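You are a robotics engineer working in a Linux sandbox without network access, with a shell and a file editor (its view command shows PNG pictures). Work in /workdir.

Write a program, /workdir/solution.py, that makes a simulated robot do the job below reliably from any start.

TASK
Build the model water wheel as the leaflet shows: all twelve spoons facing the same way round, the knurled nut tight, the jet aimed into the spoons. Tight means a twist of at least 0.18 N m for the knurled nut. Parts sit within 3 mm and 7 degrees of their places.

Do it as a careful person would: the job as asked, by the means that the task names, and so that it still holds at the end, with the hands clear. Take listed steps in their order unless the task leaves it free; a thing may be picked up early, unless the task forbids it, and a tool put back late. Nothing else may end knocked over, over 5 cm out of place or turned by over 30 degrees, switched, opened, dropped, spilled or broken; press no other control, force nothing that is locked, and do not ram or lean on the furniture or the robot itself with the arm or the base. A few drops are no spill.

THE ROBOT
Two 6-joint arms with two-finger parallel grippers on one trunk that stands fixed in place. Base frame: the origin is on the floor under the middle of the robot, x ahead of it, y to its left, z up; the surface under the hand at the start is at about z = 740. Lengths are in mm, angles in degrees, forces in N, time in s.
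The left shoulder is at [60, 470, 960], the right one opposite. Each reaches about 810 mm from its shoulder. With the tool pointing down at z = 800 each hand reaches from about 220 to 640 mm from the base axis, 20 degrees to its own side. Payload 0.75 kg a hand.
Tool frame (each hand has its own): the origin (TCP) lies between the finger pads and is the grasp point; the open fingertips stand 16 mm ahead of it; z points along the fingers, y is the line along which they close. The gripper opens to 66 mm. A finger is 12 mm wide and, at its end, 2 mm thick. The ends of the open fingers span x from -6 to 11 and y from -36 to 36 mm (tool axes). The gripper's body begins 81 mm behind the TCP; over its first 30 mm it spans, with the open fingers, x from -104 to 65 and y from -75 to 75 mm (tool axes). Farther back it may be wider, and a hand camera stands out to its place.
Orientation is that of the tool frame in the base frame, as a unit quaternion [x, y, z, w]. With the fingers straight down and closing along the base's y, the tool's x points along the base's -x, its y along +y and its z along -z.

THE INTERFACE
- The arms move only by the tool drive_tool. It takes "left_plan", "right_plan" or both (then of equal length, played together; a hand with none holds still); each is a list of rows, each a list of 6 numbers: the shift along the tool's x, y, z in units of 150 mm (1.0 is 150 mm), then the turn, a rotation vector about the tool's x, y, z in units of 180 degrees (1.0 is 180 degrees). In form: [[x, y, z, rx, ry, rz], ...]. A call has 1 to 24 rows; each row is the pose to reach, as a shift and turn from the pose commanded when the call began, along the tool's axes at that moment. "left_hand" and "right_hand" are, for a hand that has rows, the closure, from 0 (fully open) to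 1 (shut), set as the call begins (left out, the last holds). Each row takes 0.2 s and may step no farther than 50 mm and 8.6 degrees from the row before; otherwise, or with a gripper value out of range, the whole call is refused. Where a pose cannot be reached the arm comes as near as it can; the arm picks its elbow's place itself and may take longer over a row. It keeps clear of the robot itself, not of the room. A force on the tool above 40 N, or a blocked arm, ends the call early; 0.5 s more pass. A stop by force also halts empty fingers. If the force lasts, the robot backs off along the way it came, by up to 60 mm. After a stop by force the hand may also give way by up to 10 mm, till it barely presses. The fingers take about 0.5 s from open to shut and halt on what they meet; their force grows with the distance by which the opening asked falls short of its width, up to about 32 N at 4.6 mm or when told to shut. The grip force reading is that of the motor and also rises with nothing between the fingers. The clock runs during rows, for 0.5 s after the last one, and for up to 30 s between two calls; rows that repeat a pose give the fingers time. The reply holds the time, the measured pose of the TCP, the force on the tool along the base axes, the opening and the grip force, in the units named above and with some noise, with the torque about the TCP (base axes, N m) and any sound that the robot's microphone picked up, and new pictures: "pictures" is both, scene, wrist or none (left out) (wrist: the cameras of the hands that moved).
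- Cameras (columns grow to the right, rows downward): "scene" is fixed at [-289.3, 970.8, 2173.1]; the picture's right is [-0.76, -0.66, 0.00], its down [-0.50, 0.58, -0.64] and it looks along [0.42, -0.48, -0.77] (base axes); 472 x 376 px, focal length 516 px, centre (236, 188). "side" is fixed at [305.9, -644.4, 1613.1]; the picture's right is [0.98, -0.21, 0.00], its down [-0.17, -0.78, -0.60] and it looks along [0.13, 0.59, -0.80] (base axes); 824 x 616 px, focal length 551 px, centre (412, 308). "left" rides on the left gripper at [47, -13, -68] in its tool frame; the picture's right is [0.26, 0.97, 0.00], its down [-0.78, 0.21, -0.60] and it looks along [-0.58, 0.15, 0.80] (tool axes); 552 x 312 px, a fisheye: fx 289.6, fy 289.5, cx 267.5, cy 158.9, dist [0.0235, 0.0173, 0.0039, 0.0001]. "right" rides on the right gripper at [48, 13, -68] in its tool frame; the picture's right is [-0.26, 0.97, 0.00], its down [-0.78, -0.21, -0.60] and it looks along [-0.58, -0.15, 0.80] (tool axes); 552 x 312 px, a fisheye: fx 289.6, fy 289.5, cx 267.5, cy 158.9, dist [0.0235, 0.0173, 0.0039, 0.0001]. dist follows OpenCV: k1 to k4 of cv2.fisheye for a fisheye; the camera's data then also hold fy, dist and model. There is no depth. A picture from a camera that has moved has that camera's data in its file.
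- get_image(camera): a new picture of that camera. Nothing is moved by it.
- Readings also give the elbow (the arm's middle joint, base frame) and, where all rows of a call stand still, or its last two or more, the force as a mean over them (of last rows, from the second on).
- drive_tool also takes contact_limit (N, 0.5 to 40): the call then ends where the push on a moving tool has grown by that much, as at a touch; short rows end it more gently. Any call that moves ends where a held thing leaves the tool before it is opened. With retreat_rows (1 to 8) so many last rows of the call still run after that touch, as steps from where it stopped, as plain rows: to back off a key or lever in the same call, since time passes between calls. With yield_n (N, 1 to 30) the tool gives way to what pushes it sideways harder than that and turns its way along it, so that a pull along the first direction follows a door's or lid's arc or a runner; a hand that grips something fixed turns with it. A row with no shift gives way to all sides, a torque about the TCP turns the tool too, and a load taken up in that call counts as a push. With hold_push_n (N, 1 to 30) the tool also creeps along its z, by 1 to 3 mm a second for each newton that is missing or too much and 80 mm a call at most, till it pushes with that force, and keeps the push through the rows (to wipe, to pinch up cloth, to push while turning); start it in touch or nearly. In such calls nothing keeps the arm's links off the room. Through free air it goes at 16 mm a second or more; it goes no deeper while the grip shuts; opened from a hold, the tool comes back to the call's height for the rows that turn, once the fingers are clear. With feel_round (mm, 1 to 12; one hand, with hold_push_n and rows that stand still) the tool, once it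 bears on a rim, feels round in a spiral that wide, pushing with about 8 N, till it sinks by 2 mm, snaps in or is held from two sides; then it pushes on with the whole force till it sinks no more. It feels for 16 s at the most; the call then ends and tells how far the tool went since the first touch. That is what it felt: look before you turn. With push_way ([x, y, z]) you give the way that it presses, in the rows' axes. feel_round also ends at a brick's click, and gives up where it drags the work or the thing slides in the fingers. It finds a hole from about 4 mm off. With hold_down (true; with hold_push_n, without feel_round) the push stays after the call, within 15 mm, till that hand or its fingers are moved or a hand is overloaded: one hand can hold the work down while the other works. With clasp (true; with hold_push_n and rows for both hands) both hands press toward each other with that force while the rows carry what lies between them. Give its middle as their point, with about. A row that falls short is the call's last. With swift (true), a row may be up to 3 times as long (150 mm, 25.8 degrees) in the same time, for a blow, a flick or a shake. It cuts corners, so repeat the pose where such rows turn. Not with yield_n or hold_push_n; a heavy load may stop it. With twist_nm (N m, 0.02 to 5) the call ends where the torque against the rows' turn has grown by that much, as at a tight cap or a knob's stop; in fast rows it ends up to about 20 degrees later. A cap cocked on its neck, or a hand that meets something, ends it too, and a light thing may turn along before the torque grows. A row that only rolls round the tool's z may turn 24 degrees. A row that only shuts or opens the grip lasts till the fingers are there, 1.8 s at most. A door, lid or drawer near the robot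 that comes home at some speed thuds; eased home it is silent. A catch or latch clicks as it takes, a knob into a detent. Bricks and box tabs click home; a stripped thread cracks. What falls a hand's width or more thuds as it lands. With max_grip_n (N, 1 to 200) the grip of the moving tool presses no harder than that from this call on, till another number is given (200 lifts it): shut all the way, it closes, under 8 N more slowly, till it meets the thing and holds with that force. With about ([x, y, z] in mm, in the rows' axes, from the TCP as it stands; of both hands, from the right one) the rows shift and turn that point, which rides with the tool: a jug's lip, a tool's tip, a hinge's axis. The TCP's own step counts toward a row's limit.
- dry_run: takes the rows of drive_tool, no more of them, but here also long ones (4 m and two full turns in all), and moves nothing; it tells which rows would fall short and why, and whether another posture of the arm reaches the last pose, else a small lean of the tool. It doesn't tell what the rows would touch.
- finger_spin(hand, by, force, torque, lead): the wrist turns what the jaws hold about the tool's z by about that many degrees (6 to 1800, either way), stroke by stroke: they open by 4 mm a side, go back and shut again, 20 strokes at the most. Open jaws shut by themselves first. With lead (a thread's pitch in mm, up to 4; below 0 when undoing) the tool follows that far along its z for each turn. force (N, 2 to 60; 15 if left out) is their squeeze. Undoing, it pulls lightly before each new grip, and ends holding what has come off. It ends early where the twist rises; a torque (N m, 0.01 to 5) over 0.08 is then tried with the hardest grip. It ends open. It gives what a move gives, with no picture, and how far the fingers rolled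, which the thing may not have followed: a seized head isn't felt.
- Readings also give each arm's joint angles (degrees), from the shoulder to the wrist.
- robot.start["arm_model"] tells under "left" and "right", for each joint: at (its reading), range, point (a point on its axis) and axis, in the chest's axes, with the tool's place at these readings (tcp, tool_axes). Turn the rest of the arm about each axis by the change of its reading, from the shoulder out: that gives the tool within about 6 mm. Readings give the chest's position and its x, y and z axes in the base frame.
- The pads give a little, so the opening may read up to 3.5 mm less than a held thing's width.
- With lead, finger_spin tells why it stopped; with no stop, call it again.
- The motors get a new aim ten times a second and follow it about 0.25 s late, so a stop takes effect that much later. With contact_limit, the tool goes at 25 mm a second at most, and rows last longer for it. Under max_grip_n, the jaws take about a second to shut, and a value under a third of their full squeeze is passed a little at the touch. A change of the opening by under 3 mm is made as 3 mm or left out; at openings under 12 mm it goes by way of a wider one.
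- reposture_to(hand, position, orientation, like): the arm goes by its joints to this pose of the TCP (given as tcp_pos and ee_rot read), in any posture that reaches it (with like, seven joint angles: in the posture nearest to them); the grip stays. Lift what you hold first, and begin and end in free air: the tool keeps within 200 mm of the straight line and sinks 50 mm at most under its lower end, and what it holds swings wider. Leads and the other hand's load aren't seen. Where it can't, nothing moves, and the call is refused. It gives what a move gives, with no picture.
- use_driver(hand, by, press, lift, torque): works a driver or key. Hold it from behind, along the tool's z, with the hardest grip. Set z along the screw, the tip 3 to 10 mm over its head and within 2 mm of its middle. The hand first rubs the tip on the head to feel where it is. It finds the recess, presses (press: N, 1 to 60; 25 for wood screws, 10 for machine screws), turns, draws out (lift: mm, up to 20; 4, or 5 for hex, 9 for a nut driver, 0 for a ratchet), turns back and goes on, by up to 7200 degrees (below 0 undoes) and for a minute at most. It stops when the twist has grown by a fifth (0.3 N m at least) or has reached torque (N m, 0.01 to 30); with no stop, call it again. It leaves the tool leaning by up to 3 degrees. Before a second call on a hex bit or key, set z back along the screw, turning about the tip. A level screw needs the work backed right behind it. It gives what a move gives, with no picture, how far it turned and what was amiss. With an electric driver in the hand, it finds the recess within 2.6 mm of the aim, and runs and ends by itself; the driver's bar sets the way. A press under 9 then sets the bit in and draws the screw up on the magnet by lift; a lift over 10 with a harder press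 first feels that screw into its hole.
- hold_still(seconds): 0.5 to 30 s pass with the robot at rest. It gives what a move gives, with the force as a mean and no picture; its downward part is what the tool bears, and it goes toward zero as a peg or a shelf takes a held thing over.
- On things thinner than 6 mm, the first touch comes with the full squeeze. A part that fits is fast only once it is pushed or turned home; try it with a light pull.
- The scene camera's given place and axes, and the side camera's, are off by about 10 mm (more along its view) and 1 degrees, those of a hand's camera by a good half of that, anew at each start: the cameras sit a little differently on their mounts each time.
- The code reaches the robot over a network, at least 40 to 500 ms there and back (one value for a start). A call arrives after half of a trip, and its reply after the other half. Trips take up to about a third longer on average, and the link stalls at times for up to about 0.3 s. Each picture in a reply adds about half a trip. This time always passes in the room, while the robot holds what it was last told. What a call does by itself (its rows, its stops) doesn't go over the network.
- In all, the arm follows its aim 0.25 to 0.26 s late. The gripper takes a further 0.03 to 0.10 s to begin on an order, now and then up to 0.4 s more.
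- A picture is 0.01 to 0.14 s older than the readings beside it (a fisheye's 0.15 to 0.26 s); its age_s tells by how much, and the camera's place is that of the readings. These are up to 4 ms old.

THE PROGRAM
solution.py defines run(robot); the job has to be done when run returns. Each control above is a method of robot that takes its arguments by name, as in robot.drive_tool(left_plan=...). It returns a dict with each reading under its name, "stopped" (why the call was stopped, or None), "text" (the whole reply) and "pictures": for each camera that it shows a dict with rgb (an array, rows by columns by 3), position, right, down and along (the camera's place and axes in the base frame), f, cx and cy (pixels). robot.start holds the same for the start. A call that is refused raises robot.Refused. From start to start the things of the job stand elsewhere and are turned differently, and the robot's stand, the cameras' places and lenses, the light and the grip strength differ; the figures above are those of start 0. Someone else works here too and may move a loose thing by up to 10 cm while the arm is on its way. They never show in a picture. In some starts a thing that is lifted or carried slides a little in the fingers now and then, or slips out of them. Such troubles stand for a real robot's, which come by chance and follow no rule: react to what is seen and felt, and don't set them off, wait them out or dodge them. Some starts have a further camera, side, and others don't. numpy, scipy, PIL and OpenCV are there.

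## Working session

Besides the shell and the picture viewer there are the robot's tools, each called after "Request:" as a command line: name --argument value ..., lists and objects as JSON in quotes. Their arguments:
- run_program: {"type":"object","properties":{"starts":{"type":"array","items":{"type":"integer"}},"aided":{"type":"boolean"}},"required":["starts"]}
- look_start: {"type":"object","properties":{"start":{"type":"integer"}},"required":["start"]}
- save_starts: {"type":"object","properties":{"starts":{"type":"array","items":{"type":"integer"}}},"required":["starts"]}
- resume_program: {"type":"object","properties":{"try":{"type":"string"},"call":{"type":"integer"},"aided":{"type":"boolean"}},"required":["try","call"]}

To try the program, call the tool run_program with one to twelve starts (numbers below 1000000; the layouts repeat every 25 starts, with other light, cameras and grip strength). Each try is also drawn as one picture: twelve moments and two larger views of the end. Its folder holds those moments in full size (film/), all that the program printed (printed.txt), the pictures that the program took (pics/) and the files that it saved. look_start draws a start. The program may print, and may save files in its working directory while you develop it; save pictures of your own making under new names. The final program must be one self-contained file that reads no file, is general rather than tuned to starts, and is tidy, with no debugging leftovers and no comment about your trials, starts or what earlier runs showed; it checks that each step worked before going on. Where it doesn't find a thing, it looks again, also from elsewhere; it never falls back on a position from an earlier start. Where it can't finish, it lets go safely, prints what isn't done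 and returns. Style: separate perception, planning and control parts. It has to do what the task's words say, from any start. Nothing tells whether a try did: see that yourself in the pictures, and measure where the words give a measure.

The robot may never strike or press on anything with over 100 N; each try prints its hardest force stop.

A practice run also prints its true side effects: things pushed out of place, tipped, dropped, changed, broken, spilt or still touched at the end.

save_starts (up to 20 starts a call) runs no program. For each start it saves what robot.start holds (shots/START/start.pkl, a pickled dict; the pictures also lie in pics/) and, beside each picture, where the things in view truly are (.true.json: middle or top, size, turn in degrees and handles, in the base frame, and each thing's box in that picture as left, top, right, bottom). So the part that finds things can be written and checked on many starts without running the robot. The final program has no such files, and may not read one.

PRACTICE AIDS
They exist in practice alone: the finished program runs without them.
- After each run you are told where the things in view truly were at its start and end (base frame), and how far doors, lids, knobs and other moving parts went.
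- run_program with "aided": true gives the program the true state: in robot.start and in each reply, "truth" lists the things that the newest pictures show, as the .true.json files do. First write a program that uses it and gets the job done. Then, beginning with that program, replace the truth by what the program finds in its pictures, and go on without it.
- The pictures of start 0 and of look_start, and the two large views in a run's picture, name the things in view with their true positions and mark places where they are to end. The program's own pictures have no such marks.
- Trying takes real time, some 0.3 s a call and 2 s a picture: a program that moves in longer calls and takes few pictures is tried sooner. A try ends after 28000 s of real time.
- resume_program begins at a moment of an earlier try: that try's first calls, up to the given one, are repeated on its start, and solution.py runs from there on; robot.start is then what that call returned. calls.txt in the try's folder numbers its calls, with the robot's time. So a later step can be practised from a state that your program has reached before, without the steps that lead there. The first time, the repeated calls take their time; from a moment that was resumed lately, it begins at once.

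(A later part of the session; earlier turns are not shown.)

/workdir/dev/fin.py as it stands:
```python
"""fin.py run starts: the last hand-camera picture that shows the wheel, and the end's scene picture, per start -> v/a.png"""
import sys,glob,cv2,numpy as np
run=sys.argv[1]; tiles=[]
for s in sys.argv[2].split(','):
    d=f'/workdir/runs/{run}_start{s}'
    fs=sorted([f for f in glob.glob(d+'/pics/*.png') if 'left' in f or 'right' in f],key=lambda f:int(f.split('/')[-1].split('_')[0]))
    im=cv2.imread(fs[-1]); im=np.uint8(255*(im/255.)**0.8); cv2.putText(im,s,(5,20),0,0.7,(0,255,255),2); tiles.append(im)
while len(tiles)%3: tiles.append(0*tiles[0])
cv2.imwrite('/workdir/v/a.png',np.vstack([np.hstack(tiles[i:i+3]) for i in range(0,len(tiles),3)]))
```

Request:
run_program --starts '[123,124,125,127,128,129,130,131,132,133,134,135]' --aided false

```text
start 123: the program ran to its end; ended at 2141 s after 762 calls; force stops 0; side effects: none; picture: runs/036_start123/film.png
truly, at the start (base frame, mm): wheel stand middle [413.0, -4.0, 793.0], turned 4.0 degrees; brass spoon middle [348.0, 460.0, 746.0], turned -16.0 degrees; brass spoon middle [322.0, 370.0, 764.0], turned 0.0 degrees; brass spoon middle [500.0, 456.0, 745.0], turned 179.0 degrees; brass spoon middle [322.0, 290.0, 764.0], turned 0.0 degrees; brass spoon middle [322.0, 250.0, 764.0], turned 0.0 degrees; brass spoon middle [322.0, 210.0, 764.0], turned 0.0 degrees; brass spoon middle [231.0, 443.0, 745.0], turned -68.0 degrees; brass spoon middle [446.0, 249.0, 764.0], turned -5.0 degrees; brass spoon middle [270.0, 253.0, 756.0], turned -86.0 degrees; brass spoon middle [412.0, 319.0, 760.0], turned -14.0 degrees; brass spoon middle [253.0, 457.0, 751.0], turned 98.0 degrees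; brass spoon middle [393.0, 389.0, 756.0], turned 98.0 degrees; thrust washer middle [357.0, -428.0, 751.0], turned -67.0 degrees; wooden hub middle [470.0, -245.0, 784.0], turned -90.0 degrees; cover plate middle [317.0, -228.0, 758.0], turned -90.0 degrees
truly, at the end (base frame, mm): wheel stand middle [410.0, -6.0, 793.0], turned 4.0 degrees; brass spoon middle [350.0, -48.0, 796.0], turned -145.0 degrees; brass spoon middle [404.0, 66.0, 796.0], turned 95.0 degrees; brass spoon middle [469.0, 36.0, 796.0], turned 35.0 degrees; brass spoon middle [475.0, -37.0, 796.0], turned -25.0 degrees; brass spoon middle [482.0, 0.0, 796.0], turned 5.0 degrees; brass spoon middle [439.0, 61.0, 796.0], turned 67.0 degrees; brass spoon middle [344.0, 25.0, 796.0], turned 155.0 degrees; brass spoon middle [368.0, 54.0, 796.0], turned 125.0 degrees; brass spoon middle [451.0, -66.0, 796.0], turned -55.0 degrees; brass spoon middle [337.0, -12.0, 796.0], turned -175.0 degrees; brass spoon middle [416.0, -79.0, 796.0], turned -86.0 degrees; brass spoon middle [379.0, -72.0, 796.0], turned -115.0 degrees; thrust washer middle [410.0, -6.0, 778.0], turned 88.0 degrees; wooden hub middle [410.0, -6.0, 816.0], turned -115.0 degrees; cover plate middle [410.0, -6.0, 812.0], turned 35.0 degrees
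fit spoon 7: the spoon lies otherwise than it seemed
The water wheel is built.

start 124: the program ran to its end; ended at 2523 s after 884 calls; force stops 0; side effects: none; picture: runs/036_start124/film.png
truly, at the start (base frame, mm): wheel stand middle [410.0, 19.0, 793.0], turned -96.0 degrees; brass spoon middle [247.0, 323.0, 750.0], turned -88.0 degrees; brass spoon middle [385.0, 481.0, 746.0], turned 33.0 degrees; brass spoon middle [384.0, 371.0, 756.0], turned -84.0 degrees; brass spoon middle [249.0, 478.0, 746.0], turned 30.0 degrees; brass spoon middle [322.0, 250.0, 764.0], turned 0.0 degrees; brass spoon middle [322.0, 210.0, 764.0], turned 0.0 degrees; brass spoon middle [514.0, 448.0, 751.0], turned 119.0 degrees; brass spoon middle [452.0, 370.0, 764.0], turned 0.0 degrees; brass spoon middle [244.0, 209.0, 750.0], turned -81.0 degrees; brass spoon middle [443.0, 316.0, 764.0], turned -152.0 degrees; brass spoon middle [452.0, 250.0, 764.0], turned 0.0 degrees; brass spoon middle [452.0, 210.0, 764.0], turned 0.0 degrees; thrust washer middle [341.0, -394.0, 754.0], turned 82.0 degrees; wooden hub middle [470.0, -245.0, 784.0], turned -90.0 degrees; cover plate middle [317.0, -228.0, 758.0], turned -90.0 degrees
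truly, at the end (base frame, mm): wheel stand middle [408.0, 21.0, 793.0], turned -96.0 degrees; brass spoon middle [336.0, 16.0, 796.0], turned -176.0 degrees; brass spoon middle [404.0, 94.0, 796.0], turned 94.0 degrees; brass spoon middle [368.0, 82.0, 796.0], turned 123.0 degrees; brass spoon middle [343.0, 53.0, 796.0], turned 153.0 degrees; brass spoon middle [482.0, 27.0, 796.0], turned 4.0 degrees; brass spoon middle [450.0, -39.0, 796.0], turned -56.0 degrees; brass spoon middle [441.0, 87.0, 796.0], turned 64.0 degrees; brass spoon middle [416.0, -51.0, 796.0], turned -83.0 degrees; brass spoon middle [349.0, -20.0, 796.0], turned -146.0 degrees; brass spoon middle [474.0, -10.0, 796.0], turned -26.0 degrees; brass spoon middle [377.0, -44.0, 796.0], turned -116.0 degrees; brass spoon middle [469.0, 62.0, 796.0], turned 34.0 degrees; thrust washer middle [409.0, 22.0, 778.0], turned -78.0 degrees; wooden hub middle [409.0, 21.0, 816.0], turned 154.0 degrees; cover plate middle [409.0, 22.0, 812.0], turned -177.0 degrees
fit spoon 11: the spoon is not where it was
fit spoon 11: the spoon is not where it was
fit spoon 11: the spoon has slid in the hand
The water wheel is built.

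start 125: the program ran to its end; ended at 2642 s after 965 calls; force stops 0; side effects: none; picture: runs/036_start125/film.png
truly, at the start (base frame, mm): wheel stand middle [515.0, 10.0, 793.0], turned -90.0 degrees; brass spoon middle [385.0, 480.0, 746.0], turned 57.0 degrees; brass spoon middle [360.0, 387.0, 753.0], turned -176.0 degrees; brass spoon middle [640.0, 447.0, 753.0], turned -52.0 degrees; brass spoon middle [473.0, 161.0, 745.0], turned -5.0 degrees; brass spoon middle [314.0, 449.0, 746.0], turned 99.0 degrees; brass spoon middle [471.0, 332.0, 756.0], turned -85.0 degrees; brass spoon middle [581.0, 443.0, 753.0], turned -76.0 degrees; brass spoon middle [552.0, 370.0, 764.0], turned 0.0 degrees; brass spoon middle [552.0, 330.0, 764.0], turned 0.0 degrees; brass spoon middle [499.0, 422.0, 755.0], turned -91.0 degrees; brass spoon middle [552.0, 250.0, 764.0], turned 0.0 degrees; brass spoon middle [324.0, 285.0, 746.0], turned 127.0 degrees; thrust washer middle [407.0, -337.0, 754.0], turned -170.0 degrees; wooden hub middle [565.0, -225.0, 784.0], turned -90.0 degrees; cover plate middle [412.0, -207.0, 758.0], turned -90.0 degrees
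truly, at the end (base frame, mm): wheel stand middle [515.0, 10.0, 793.0], turned -90.0 degrees; brass spoon middle [521.0, 82.0, 796.0], turned 84.0 degrees; brass spoon middle [455.0, 51.0, 796.0], turned 144.0 degrees; brass spoon middle [581.0, 41.0, 796.0], turned 24.0 degrees; brass spoon middle [443.0, 15.0, 796.0], turned 174.0 degrees; brass spoon middle [484.0, 75.0, 796.0], turned 114.0 degrees; brass spoon middle [557.0, 70.0, 796.0], turned 54.0 degrees; brass spoon middle [575.0, -32.0, 796.0], turned -36.0 degrees; brass spoon middle [449.0, -22.0, 796.0], turned -156.0 degrees; brass spoon middle [511.0, -63.0, 796.0], turned -94.0 degrees; brass spoon middle [547.0, -56.0, 796.0], turned -66.0 degrees; brass spoon middle [474.0, -51.0, 796.0], turned -126.0 degrees; brass spoon middle [588.0, 4.0, 796.0], turned -6.0 degrees; thrust washer middle [516.0, 9.0, 778.0], turned -46.0 degrees; wooden hub middle [515.0, 10.0, 816.0], turned 26.0 degrees; cover plate middle [516.0, 10.0, 812.0], turned -42.0 degrees
fit spoon 3: the spoon is not where it was
fit the nozzle: the stand is not where it was
The water wheel is built.

start 127: the program ran to its end; ended at 2223 s after 779 calls; force stops 0; side effects: none; picture: runs/036_start127/film.png
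truly, at the start (base frame, mm): wheel stand middle [465.0, -40.0, 793.0], turned -90.0 degrees; brass spoon middle [354.0, 385.0, 754.0], turned 112.0 degrees; brass spoon middle [372.0, 320.0, 764.0], turned 0.0 degrees; brass spoon middle [372.0, 280.0, 764.0], turned 0.0 degrees; brass spoon middle [372.0, 240.0, 764.0], turned 0.0 degrees; brass spoon middle [372.0, 200.0, 764.0], turned 0.0 degrees; brass spoon middle [404.0, 138.0, 754.0], turned 52.0 degrees; brass spoon middle [502.0, 360.0, 764.0], turned 0.0 degrees; brass spoon middle [502.0, 320.0, 764.0], turned 0.0 degrees; brass spoon middle [277.0, 326.0, 746.0], turned 93.0 degrees; brass spoon middle [281.0, 164.0, 746.0], turned 111.0 degrees; brass spoon middle [506.0, 398.0, 750.0], turned -179.0 degrees; brass spoon middle [502.0, 160.0, 764.0], turned 0.0 degrees; thrust washer middle [310.0, -358.0, 754.0], turned 16.0 degrees; wooden hub middle [509.0, -279.0, 784.0], turned -88.0 degrees; cover plate middle [355.0, -267.0, 758.0], turned -88.0 degrees
truly, at the end (base frame, mm): wheel stand middle [464.0, -39.0, 793.0], turned -90.0 degrees; brass spoon middle [397.0, -68.0, 796.0], turned -158.0 degrees; brass spoon middle [406.0, 5.0, 796.0], turned 141.0 degrees; brass spoon middle [523.0, -83.0, 796.0], turned -38.0 degrees; brass spoon middle [472.0, 34.0, 796.0], turned 85.0 degrees; brass spoon middle [532.0, -11.0, 796.0], turned 21.0 degrees; brass spoon middle [456.0, -111.0, 796.0], turned -98.0 degrees; brass spoon middle [509.0, 19.0, 796.0], turned 51.0 degrees; brass spoon middle [537.0, -48.0, 796.0], turned -9.0 degrees; brass spoon middle [420.0, -97.0, 796.0], turned -128.0 degrees; brass spoon middle [392.0, -30.0, 796.0], turned 172.0 degrees; brass spoon middle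 [493.0, -106.0, 796.0], turned -68.0 degrees; brass spoon middle [436.0, 28.0, 796.0], turned 111.0 degrees; thrust washer middle [464.0, -39.0, 778.0], turned 87.0 degrees; wooden hub middle [464.0, -39.0, 816.0], turned -157.0 degrees; cover plate middle [465.0, -39.0, 812.0], turned 25.0 degrees
fit spoon 12: the left arm was stopped: stopped in row 3 (left hand): the held thing left the tool; the commanded pose is now the measured one
The water wheel is built.

start 128: the program ran to its end; ended at 2283 s after 818 calls; force stops 0; side effects: none; picture: runs/036_start128/film.png
truly, at the start (base frame, mm): wheel stand middle [491.0, -34.0, 793.0], turned -91.0 degrees; brass spoon middle [312.0, 431.0, 746.0], turned -61.0 degrees; brass spoon middle [372.0, 320.0, 764.0], turned 0.0 degrees; brass spoon middle [269.0, 256.0, 746.0], turned 103.0 degrees; brass spoon middle [372.0, 240.0, 764.0], turned 0.0 degrees; brass spoon middle [372.0, 200.0, 764.0], turned 0.0 degrees; brass spoon middle [372.0, 143.0, 756.0], turned 39.0 degrees; brass spoon middle [502.0, 360.0, 764.0], turned 0.0 degrees; brass spoon middle [502.0, 320.0, 764.0], turned 0.0 degrees; brass spoon middle [502.0, 280.0, 764.0], turned 0.0 degrees; brass spoon middle [481.0, 420.0, 746.0], turned 11.0 degrees; brass spoon middle [464.0, 189.0, 759.0], turned -18.0 degrees; brass spoon middle [384.0, 402.0, 746.0], turned 172.0 degrees; thrust washer middle [292.0, -374.0, 754.0], turned -169.0 degrees; wooden hub middle [509.0, -286.0, 784.0], turned -94.0 degrees; cover plate middle [357.0, -259.0, 758.0], turned -94.0 degrees
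truly, at the end (base frame, mm): wheel stand middle [490.0, -33.0, 793.0], turned -91.0 degrees; brass spoon middle [552.0, -72.0, 796.0], turned -31.0 degrees; brass spoon middle [494.0, 40.0, 796.0], turned 86.0 degrees; brass spoon middle [524.0, -98.0, 796.0], turned -62.0 degrees; brass spoon middle [554.0, 1.0, 796.0], turned 28.0 degrees; brass spoon middle [456.0, 31.0, 796.0], turned 118.0 degrees; brass spoon middle [487.0, -106.0, 796.0], turned -92.0 degrees; brass spoon middle [529.0, 28.0, 796.0], turned 58.0 degrees; brass spoon middle [428.0, 5.0, 796.0], turned 148.0 degrees; brass spoon middle [425.0, -67.0, 796.0], turned -153.0 degrees; brass spoon middle [451.0, -95.0, 796.0], turned -122.0 degrees; brass spoon middle [563.0, -36.0, 796.0], turned -2.0 degrees; brass spoon middle [417.0, -31.0, 796.0], turned 178.0 degrees; thrust washer middle [490.0, -33.0, 778.0], turned 49.0 degrees; wooden hub middle [490.0, -33.0, 816.0], turned -153.0 degrees; cover plate middle [490.0, -34.0, 812.0], turned 113.0 degrees
The water wheel is built.

start 129: the program ran to its end; ended at 2409 s after 870 calls; force stops 0; side effects: none; picture: runs/036_start129/film.png
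truly, at the start (base frame, mm): wheel stand middle [415.0, -90.0, 793.0], turned -90.0 degrees; brass spoon middle [302.0, 364.0, 746.0], turned 20.0 degrees; brass spoon middle [234.0, 272.0, 745.0], turned -92.0 degrees; brass spoon middle [315.0, 233.0, 764.0], turned 1.0 degrees; brass spoon middle [393.0, 73.0, 753.0], turned 152.0 degrees; brass spoon middle [316.0, 152.0, 764.0], turned -1.0 degrees; brass spoon middle [366.0, 199.0, 756.0], turned 80.0 degrees; brass spoon middle [449.0, 325.0, 762.0], turned -177.0 degrees; brass spoon middle [368.0, 290.0, 756.0], turned -14.0 degrees; brass spoon middle [511.0, 318.0, 756.0], turned 73.0 degrees; brass spoon middle [447.0, 189.0, 764.0], turned -1.0 degrees; brass spoon middle [446.0, 149.0, 764.0], turned -1.0 degrees; brass spoon middle [465.0, 355.0, 746.0], turned -173.0 degrees; thrust washer middle [285.0, -509.0, 751.0], turned -12.0 degrees; wooden hub middle [468.0, -333.0, 784.0], turned -92.0 degrees; cover plate middle [315.0, -311.0, 758.0], turned -92.0 degrees
truly, at the end (base frame, mm): wheel stand middle [415.0, -88.0, 793.0], turned -90.0 degrees; brass spoon middle [469.0, -40.0, 796.0], turned 41.0 degrees; brass spoon middle [463.0, -142.0, 796.0], turned -48.0 degrees; brass spoon middle [343.0, -102.0, 796.0], turned -169.0 degrees; brass spoon middle [438.0, -18.0, 796.0], turned 71.0 degrees; brass spoon middle [345.0, -65.0, 796.0], turned 161.0 degrees; brass spoon middle [367.0, -33.0, 796.0], turned 131.0 degrees; brass spoon middle [391.0, -157.0, 796.0], turned -110.0 degrees; brass spoon middle [483.0, -112.0, 796.0], turned -20.0 degrees; brass spoon middle [400.0, -16.0, 796.0], turned 101.0 degrees; brass spoon middle [360.0, -136.0, 796.0], turned -139.0 degrees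; brass spoon middle [429.0, -159.0, 796.0], turned -79.0 degrees; brass spoon middle [486.0, -74.0, 796.0], turned 11.0 degrees; thrust washer middle [414.0, -88.0, 778.0], turned 152.0 degrees; wooden hub middle [414.0, -88.0, 816.0], turned 11.0 degrees; cover plate middle [415.0, -88.0, 812.0], turned 128.0 degrees
fit spoon 1: the hub is not where it was
fit spoon 1: the hub is not where it was
fit spoon 5: the hub is not where it was
fit spoon 7: the left hand did not get hold
fit spoon 9: the spoon is not where it was
The water wheel is built.

start 130: the program ran to its end; ended at 2428 s after 840 calls; force stops 0; side effects: none; picture: runs/036_start130/film.png
truly, at the start (base frame, mm): wheel stand middle [465.0, -40.0, 793.0], turned -90.0 degrees; brass spoon middle [292.0, 379.0, 753.0], turned -98.0 degrees; brass spoon middle [353.0, 305.0, 764.0], turned 9.0 degrees; brass spoon middle [359.0, 266.0, 764.0], turned 9.0 degrees; brass spoon middle [282.0, 261.0, 750.0], turned -73.0 degrees; brass spoon middle [371.0, 187.0, 764.0], turned 9.0 degrees; brass spoon middle [385.0, 115.0, 752.0], turned -150.0 degrees; brass spoon middle [363.0, 388.0, 753.0], turned -49.0 degrees; brass spoon middle [424.0, 175.0, 756.0], turned 90.0 degrees; brass spoon middle [518.0, 203.0, 756.0], turned -67.0 degrees; brass spoon middle [545.0, 405.0, 753.0], turned -59.0 degrees; brass spoon middle [431.0, 398.0, 751.0], turned 39.0 degrees; brass spoon middle [285.0, 111.0, 746.0], turned 112.0 degrees; thrust washer middle [402.0, -491.0, 744.0], turned -174.0 degrees; wooden hub middle [520.0, -295.0, 784.0], turned -90.0 degrees; cover plate middle [367.0, -278.0, 758.0], turned -90.0 degrees
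truly, at the end (base frame, mm): wheel stand middle [465.0, -45.0, 793.0], turned -89.0 degrees; brass spoon middle [408.0, 0.0, 796.0], turned 142.0 degrees; brass spoon middle [475.0, 28.0, 796.0], turned 82.0 degrees; brass spoon middle [510.0, 13.0, 796.0], turned 52.0 degrees; brass spoon middle [523.0, -89.0, 796.0], turned -38.0 degrees; brass spoon middle [438.0, 23.0, 796.0], turned 112.0 degrees; brass spoon middle [383.0, 99.0, 746.0], turned 174.0 degrees; brass spoon middle [421.0, -102.0, 796.0], turned -128.0 degrees; brass spoon middle [493.0, -112.0, 796.0], turned -68.0 degrees; brass spoon middle [533.0, -16.0, 796.0], turned 23.0 degrees; brass spoon middle [398.0, -72.0, 796.0], turned -158.0 degrees; brass spoon middle [538.0, -54.0, 796.0], turned -8.0 degrees; brass spoon middle [456.0, -117.0, 796.0], turned -98.0 degrees; thrust washer middle [465.0, -45.0, 778.0], turned -41.0 degrees; wooden hub middle [465.0, -45.0, 816.0], turned -128.0 degrees; cover plate middle [367.0, -278.0, 758.0], turned -90.0 degrees
fit spoon 1: the spoon is not where it was
fit spoon 5: the left arm was stopped: stopped in row 7 (left hand): the held thing left the tool; the commanded pose is now the measured one
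fit spoon 5: the left arm was stopped: stopped in row 10 (left hand): the held thing left the tool; the commanded pose is now the measured one
fit spoon 9: the spoon does not go into its place
fit spoon 11: the spoon has slid in the hand
fit spoon 12: the left hand did not get hold
fit spoon 12: the spoon is not where it was
fit spoon 12: the left hand did not get hold
fit spoon 12: the left hand did not get hold
fit spoon 12: the left hand did not get hold
fit spoon 12: the hands cannot get at the spoon
fit spoon 12: the hands cannot get at the spoon
fit spoon 12: the left hand did not get hold
fit spoon 12: the hands cannot get at the spoon
fit spoon 12: the hands cannot get at the spoon
fit spoon 12: the left hand did not get hold
fit spoon 12: the hands cannot get at the spoon
fit spoon 12: the hands cannot get at the spoon
fit spoon 12: the left arm was stopped: stopped in row 5 (left hand): the held thing left the tool; the commanded pose is now the measured one
Not done: fit spoon 12, check the spoons, fit the cover, fit the nut, tighten the nut, fit the pulley, fit the nozzle

start 131: the program ran to its end; ended at 2135 s after 767 calls; force stops 0; side effects: none; picture: runs/036_start131/film.png
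truly, at the start (base frame, mm): wheel stand middle [525.0, 3.0, 793.0], turned -98.0 degrees; brass spoon middle [422.0, 410.0, 764.0], turned 0.0 degrees; brass spoon middle [422.0, 370.0, 764.0], turned 0.0 degrees; brass spoon middle [497.0, 354.0, 756.0], turned -90.0 degrees; brass spoon middle [497.0, 448.0, 751.0], turned 145.0 degrees; brass spoon middle [422.0, 250.0, 764.0], turned 0.0 degrees; brass spoon middle [422.0, 210.0, 764.0], turned 0.0 degrees; brass spoon middle [587.0, 493.0, 746.0], turned -2.0 degrees; brass spoon middle [552.0, 370.0, 764.0], turned 0.0 degrees; brass spoon middle [404.0, 490.0, 746.0], turned -10.0 degrees; brass spoon middle [337.0, 329.0, 745.0], turned -98.0 degrees; brass spoon middle [552.0, 250.0, 764.0], turned 0.0 degrees; brass spoon middle [552.0, 210.0, 764.0], turned 0.0 degrees; thrust washer middle [440.0, -249.0, 754.0], turned -97.0 degrees; wooden hub middle [570.0, -245.0, 784.0], turned -90.0 degrees; cover plate middle [392.0, -430.0, 756.0], turned 89.0 degrees
truly, at the end (base frame, mm): wheel stand middle [527.0, 2.0, 793.0], turned -98.0 degrees; brass spoon middle [577.0, -51.0, 796.0], turned -47.0 degrees; brass spoon middle [549.0, 72.0, 796.0], turned 73.0 degrees; brass spoon middle [458.0, 24.0, 796.0], turned 163.0 degrees; brass spoon middle [478.0, 56.0, 796.0], turned 132.0 degrees; brass spoon middle [597.0, -19.0, 796.0], turned -17.0 degrees; brass spoon middle [544.0, -68.0, 796.0], turned -77.0 degrees; brass spoon middle [457.0, -14.0, 796.0], turned -167.0 degrees; brass spoon middle [599.0, 18.0, 796.0], turned 12.0 degrees; brass spoon middle [474.0, -47.0, 796.0], turned -137.0 degrees; brass spoon middle [508.0, -68.0, 796.0], turned -105.0 degrees; brass spoon middle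 [581.0, 52.0, 796.0], turned 43.0 degrees; brass spoon middle [512.0, 73.0, 796.0], turned 102.0 degrees; thrust washer middle [528.0, 2.0, 778.0], turned -67.0 degrees; wooden hub middle [528.0, 2.0, 816.0], turned 133.0 degrees; cover plate middle [527.0, 3.0, 812.0], turned -97.0 degrees
The water wheel is built.

start 132: the program ran to its end; ended at 2283 s after 774 calls; force stops 0; side effects: none; picture: runs/036_start132/film.png
truly, at the start (base frame, mm): wheel stand middle [467.0, -48.0, 793.0], turned -87.0 degrees; brass spoon middle [371.0, 361.0, 764.0], turned 2.0 degrees; brass spoon middle [372.0, 320.0, 764.0], turned 0.0 degrees; brass spoon middle [417.0, 325.0, 756.0], turned 87.0 degrees; brass spoon middle [415.0, 260.0, 756.0], turned -34.0 degrees; brass spoon middle [372.0, 200.0, 764.0], turned 0.0 degrees; brass spoon middle [372.0, 160.0, 764.0], turned 0.0 degrees; brass spoon middle [506.0, 372.0, 764.0], turned 57.0 degrees; brass spoon middle [364.0, 402.0, 746.0], turned 173.0 degrees; brass spoon middle [309.0, 331.0, 754.0], turned -61.0 degrees; brass spoon middle [502.0, 240.0, 764.0], turned 0.0 degrees; brass spoon middle [502.0, 200.0, 764.0], turned 0.0 degrees; brass spoon middle [311.0, 225.0, 754.0], turned 165.0 degrees; thrust washer middle [303.0, -376.0, 753.0], turned -153.0 degrees; wooden hub middle [520.0, -295.0, 784.0], turned -90.0 degrees; cover plate middle [367.0, -278.0, 758.0], turned -90.0 degrees
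truly, at the end (base frame, mm): wheel stand middle [468.0, -47.0, 793.0], turned -87.0 degrees; brass spoon middle [528.0, -88.0, 796.0], turned -36.0 degrees; brass spoon middle [533.0, -15.0, 796.0], turned 24.0 degrees; brass spoon middle [395.0, -44.0, 796.0], turned 178.0 degrees; brass spoon middle [403.0, -81.0, 796.0], turned -152.0 degrees; brass spoon middle [507.0, 14.0, 796.0], turned 57.0 degrees; brass spoon middle [406.0, -8.0, 796.0], turned 148.0 degrees; brass spoon middle [541.0, -51.0, 796.0], turned -4.0 degrees; brass spoon middle [428.0, -109.0, 796.0], turned -122.0 degrees; brass spoon middle [501.0, -112.0, 796.0], turned -63.0 degrees; brass spoon middle [471.0, 26.0, 796.0], turned 89.0 degrees; brass spoon middle [434.0, 18.0, 796.0], turned 118.0 degrees; brass spoon middle [463.0, -120.0, 796.0], turned -95.0 degrees; thrust washer middle [468.0, -47.0, 778.0], turned 79.0 degrees; wooden hub middle [468.0, -47.0, 816.0], turned 176.0 degrees; cover plate middle [468.0, -48.0, 812.0], turned 26.0 degrees
The water wheel is built.

start 133: the program ran to its end; ended at 2297 s after 827 calls; force stops 0; side effects: none; picture: runs/036_start133/film.png
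truly, at the start (base frame, mm): wheel stand middle [414.0, -86.0, 793.0], turned -96.0 degrees; brass spoon middle [322.0, 310.0, 764.0], turned 0.0 degrees; brass spoon middle [322.0, 270.0, 764.0], turned 0.0 degrees; brass spoon middle [322.0, 230.0, 764.0], turned 0.0 degrees; brass spoon middle [422.0, 381.0, 746.0], turned 4.0 degrees; brass spoon middle [243.0, 208.0, 746.0], turned -97.0 degrees; brass spoon middle [322.0, 110.0, 764.0], turned 0.0 degrees; brass spoon middle [452.0, 310.0, 764.0], turned 0.0 degrees; brass spoon middle [282.0, 392.0, 746.0], turned 37.0 degrees; brass spoon middle [452.0, 230.0, 764.0], turned 0.0 degrees; brass spoon middle [452.0, 190.0, 764.0], turned 0.0 degrees; brass spoon middle [452.0, 150.0, 764.0], turned 0.0 degrees; brass spoon middle [452.0, 110.0, 764.0], turned 0.0 degrees; thrust washer middle [289.0, -542.0, 744.0], turned 169.0 degrees; wooden hub middle [470.0, -345.0, 784.0], turned -90.0 degrees; cover plate middle [317.0, -328.0, 758.0], turned -90.0 degrees
truly, at the end (base frame, mm): wheel stand middle [414.0, -85.0, 793.0], turned -96.0 degrees; brass spoon middle [473.0, -41.0, 796.0], turned 36.0 degrees; brass spoon middle [441.0, -16.0, 796.0], turned 70.0 degrees; brass spoon middle [424.0, -157.0, 796.0], turned -83.0 degrees; brass spoon middle [342.0, -94.0, 796.0], turned -173.0 degrees; brass spoon middle [370.0, -27.0, 796.0], turned 127.0 degrees; brass spoon middle [482.0, -113.0, 796.0], turned -23.0 degrees; brass spoon middle [386.0, -152.0, 796.0], turned -113.0 degrees; brass spoon middle [357.0, -129.0, 796.0], turned -143.0 degrees; brass spoon middle [459.0, -142.0, 796.0], turned -53.0 degrees; brass spoon middle [487.0, -75.0, 796.0], turned 6.0 degrees; brass spoon middle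 [405.0, -12.0, 796.0], turned 96.0 degrees; brass spoon middle [347.0, -57.0, 796.0], turned 157.0 degrees; thrust washer middle [415.0, -85.0, 778.0], turned 163.0 degrees; wooden hub middle [414.0, -84.0, 816.0], turned 97.0 degrees; cover plate middle [415.0, -85.0, 812.0], turned 135.0 degrees
fit spoon 12: the hub is not where it was
The water wheel is built.

start 134: the program ran to its end; ended at 2439 s after 891 calls; force stops 0; side effects: none; picture: runs/036_start134/film.png
truly, at the start (base frame, mm): wheel stand middle [409.0, -49.0, 793.0], turned -83.0 degrees; brass spoon middle [330.0, 409.0, 751.0], turned 87.0 degrees; brass spoon middle [321.0, 321.0, 764.0], turned 2.0 degrees; brass spoon middle [322.0, 280.0, 764.0], turned 0.0 degrees; brass spoon middle [268.0, 445.0, 746.0], turned 15.0 degrees; brass spoon middle [232.0, 324.0, 746.0], turned 86.0 degrees; brass spoon middle [314.0, 172.0, 764.0], turned 164.0 degrees; brass spoon middle [515.0, 402.0, 746.0], turned 6.0 degrees; brass spoon middle [452.0, 320.0, 764.0], turned 0.0 degrees; brass spoon middle [367.0, 285.0, 756.0], turned 90.0 degrees; brass spoon middle [452.0, 240.0, 764.0], turned 0.0 degrees; brass spoon middle [452.0, 200.0, 764.0], turned 0.0 degrees; brass spoon middle [452.0, 160.0, 764.0], turned 0.0 degrees; thrust washer middle [239.0, -438.0, 749.0], turned 112.0 degrees; wooden hub middle [470.0, -295.0, 784.0], turned -90.0 degrees; cover plate middle [317.0, -278.0, 758.0], turned -90.0 degrees
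truly, at the end (base frame, mm): wheel stand middle [407.0, -49.0, 793.0], turned -83.0 degrees; brass spoon middle [365.0, 10.0, 796.0], turned 125.0 degrees; brass spoon middle [400.0, 24.0, 796.0], turned 95.0 degrees; brass spoon middle [437.0, 18.0, 796.0], turned 67.0 degrees; brass spoon middle [341.0, -19.0, 796.0], turned 155.0 degrees; brass spoon middle [335.0, -55.0, 796.0], turned -175.0 degrees; brass spoon middle [376.0, -115.0, 796.0], turned -115.0 degrees; brass spoon middle [449.0, -108.0, 796.0], turned -56.0 degrees; brass spoon middle [413.0, -121.0, 796.0], turned -85.0 degrees; brass spoon middle [348.0, -91.0, 796.0], turned -145.0 degrees; brass spoon middle [473.0, -79.0, 796.0], turned -25.0 degrees; brass spoon middle [480.0, -42.0, 796.0], turned 5.0 degrees; brass spoon middle [467.0, -7.0, 796.0], turned 35.0 degrees; thrust washer middle [408.0, -49.0, 778.0], turned 27.0 degrees; wooden hub middle [407.0, -49.0, 816.0], turned 95.0 degrees; cover plate middle [407.0, -49.0, 812.0], turned 50.0 degrees
fit spoon 3: the spoon has slid in the hand
fit the nut: the nut is not where it was
The water wheel is built.

start 135: the program ran to its end; ended at 2550 s after 908 calls; force stops 0; side effects: none; picture: runs/036_start135/film.png
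truly, at the start (base frame, mm): wheel stand middle [464.0, -95.0, 793.0], turned -90.0 degrees; brass spoon middle [292.0, 317.0, 746.0], turned 95.0 degrees; brass spoon middle [365.0, 238.0, 764.0], turned 153.0 degrees; brass spoon middle [459.0, 374.0, 746.0], turned 45.0 degrees; brass spoon middle [421.0, 242.0, 756.0], turned 97.0 degrees; brass spoon middle [416.0, 116.0, 756.0], turned -88.0 degrees; brass spoon middle [448.0, 119.0, 756.0], turned -88.0 degrees; brass spoon middle [294.0, 188.0, 752.0], turned -78.0 degrees; brass spoon middle [571.0, 344.0, 753.0], turned -48.0 degrees; brass spoon middle [508.0, 197.0, 760.0], turned 156.0 degrees; brass spoon middle [311.0, 69.0, 746.0], turned 167.0 degrees; brass spoon middle [398.0, 400.0, 746.0], turned -29.0 degrees; brass spoon middle [502.0, 110.0, 764.0], turned 0.0 degrees; thrust washer middle [335.0, -519.0, 754.0], turned 113.0 degrees; wooden hub middle [520.0, -345.0, 784.0], turned -90.0 degrees; cover plate middle [367.0, -328.0, 758.0], turned -90.0 degrees
truly, at the end (base frame, mm): wheel stand middle [461.0, -95.0, 793.0], turned -90.0 degrees; brass spoon middle [406.0, -47.0, 796.0], turned 139.0 degrees; brass spoon middle [447.0, -166.0, 796.0], turned -102.0 degrees; brass spoon middle [531.0, -71.0, 796.0], turned 18.0 degrees; brass spoon middle [516.0, -143.0, 796.0], turned -42.0 degrees; brass spoon middle [438.0, -25.0, 796.0], turned 109.0 degrees; brass spoon middle [393.0, -118.0, 796.0], turned -162.0 degrees; brass spoon middle [476.0, -22.0, 796.0], turned 78.0 degrees; brass spoon middle [485.0, -163.0, 796.0], turned -71.0 degrees; brass spoon middle [414.0, -149.0, 796.0], turned -131.0 degrees; brass spoon middle [390.0, -80.0, 796.0], turned 168.0 degrees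; brass spoon middle [533.0, -109.0, 796.0], turned -12.0 degrees; brass spoon middle [510.0, -40.0, 796.0], turned 48.0 degrees; thrust washer middle [462.0, -94.0, 778.0], turned -169.0 degrees; wooden hub middle [462.0, -94.0, 816.0], turned 79.0 degrees; cover plate middle [462.0, -94.0, 812.0], turned 75.0 degrees
fit spoon 12: the spoon does not go into its place
fit spoon 12: the spoon does not go into its place
fit spoon 12: the spoon does not go into its place
fit spoon 12: the spoon has slid in the hand
The water wheel is built.
```

```bash
cd /workdir; export OMP_NUM_THREADS=1 OPENBLAS_NUM_THREADS=1; python3 dev/fin.py 036 123,124,125,127,128,129,131,132,133,134,135,130; ls runs/036_start130 runs/036_start130/film; cat dev/pp.py; cmp solution.py solution_036.py
```

```text
runs/036_start130:
calls.txt
film
film.png
pics
printed.txt
solution.py

runs/036_start130/film:
00_0s.png
01_48s.png
02_115s.png
03_220s.png
04_345s.png
05_535s.png
06_822s.png
07_1020s.png
08_1259s.png
09_1549s.png
10_2011s.png
11_2428s.png
"""pp.py run from to: hand pictures by number, with tool poses"""
from rf import *
run,a,b=sys.argv[1],int(sys.argv[2]),int(sys.argv[3]); d=f'/workdir/runs/{run}/pics/'
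num=lambda f:int(f.split('/')[-1].split('_')[0])
job,spy,k=pickle.load(open('/workdir/runs/032_start926/ck_21.pkl','rb')); tiles=[]
for f in sorted(glob.glob(d+'*_right.json')+glob.glob(d+'*_left.json'),key=num):
    if a<=num(f)<=b:
        side=f[:-5].split('_')[-1]; j=json.load(open(f)); c=shift(j['position']); c[:3,:3]=np.c_[j['right'],j['down'],j['along']]; T=c@inverse(job.arms[side].calibration.mount)
        print(num(f),side,np.round(T[:3,3]),np.round(T[:3,2],2),np.round(solve_joints(side,T)))
        im=cv2.imread(f[:-4]+'png'); cv2.putText(im,f'{num(f)}{side[0]}',(5,20),0,0.7,(0,255,255),2); tiles.append(im)
while len(tiles)%3: tiles.append(0*tiles[0])
cv2.imwrite('../v/a.png',cv2.resize(np.vstack([np.hstack(tiles[i:i+3]) for i in range(0,len(tiles),3)]),None,fx=0.8,fy=0.8,interpolation=cv2.INTER_AREA))
```

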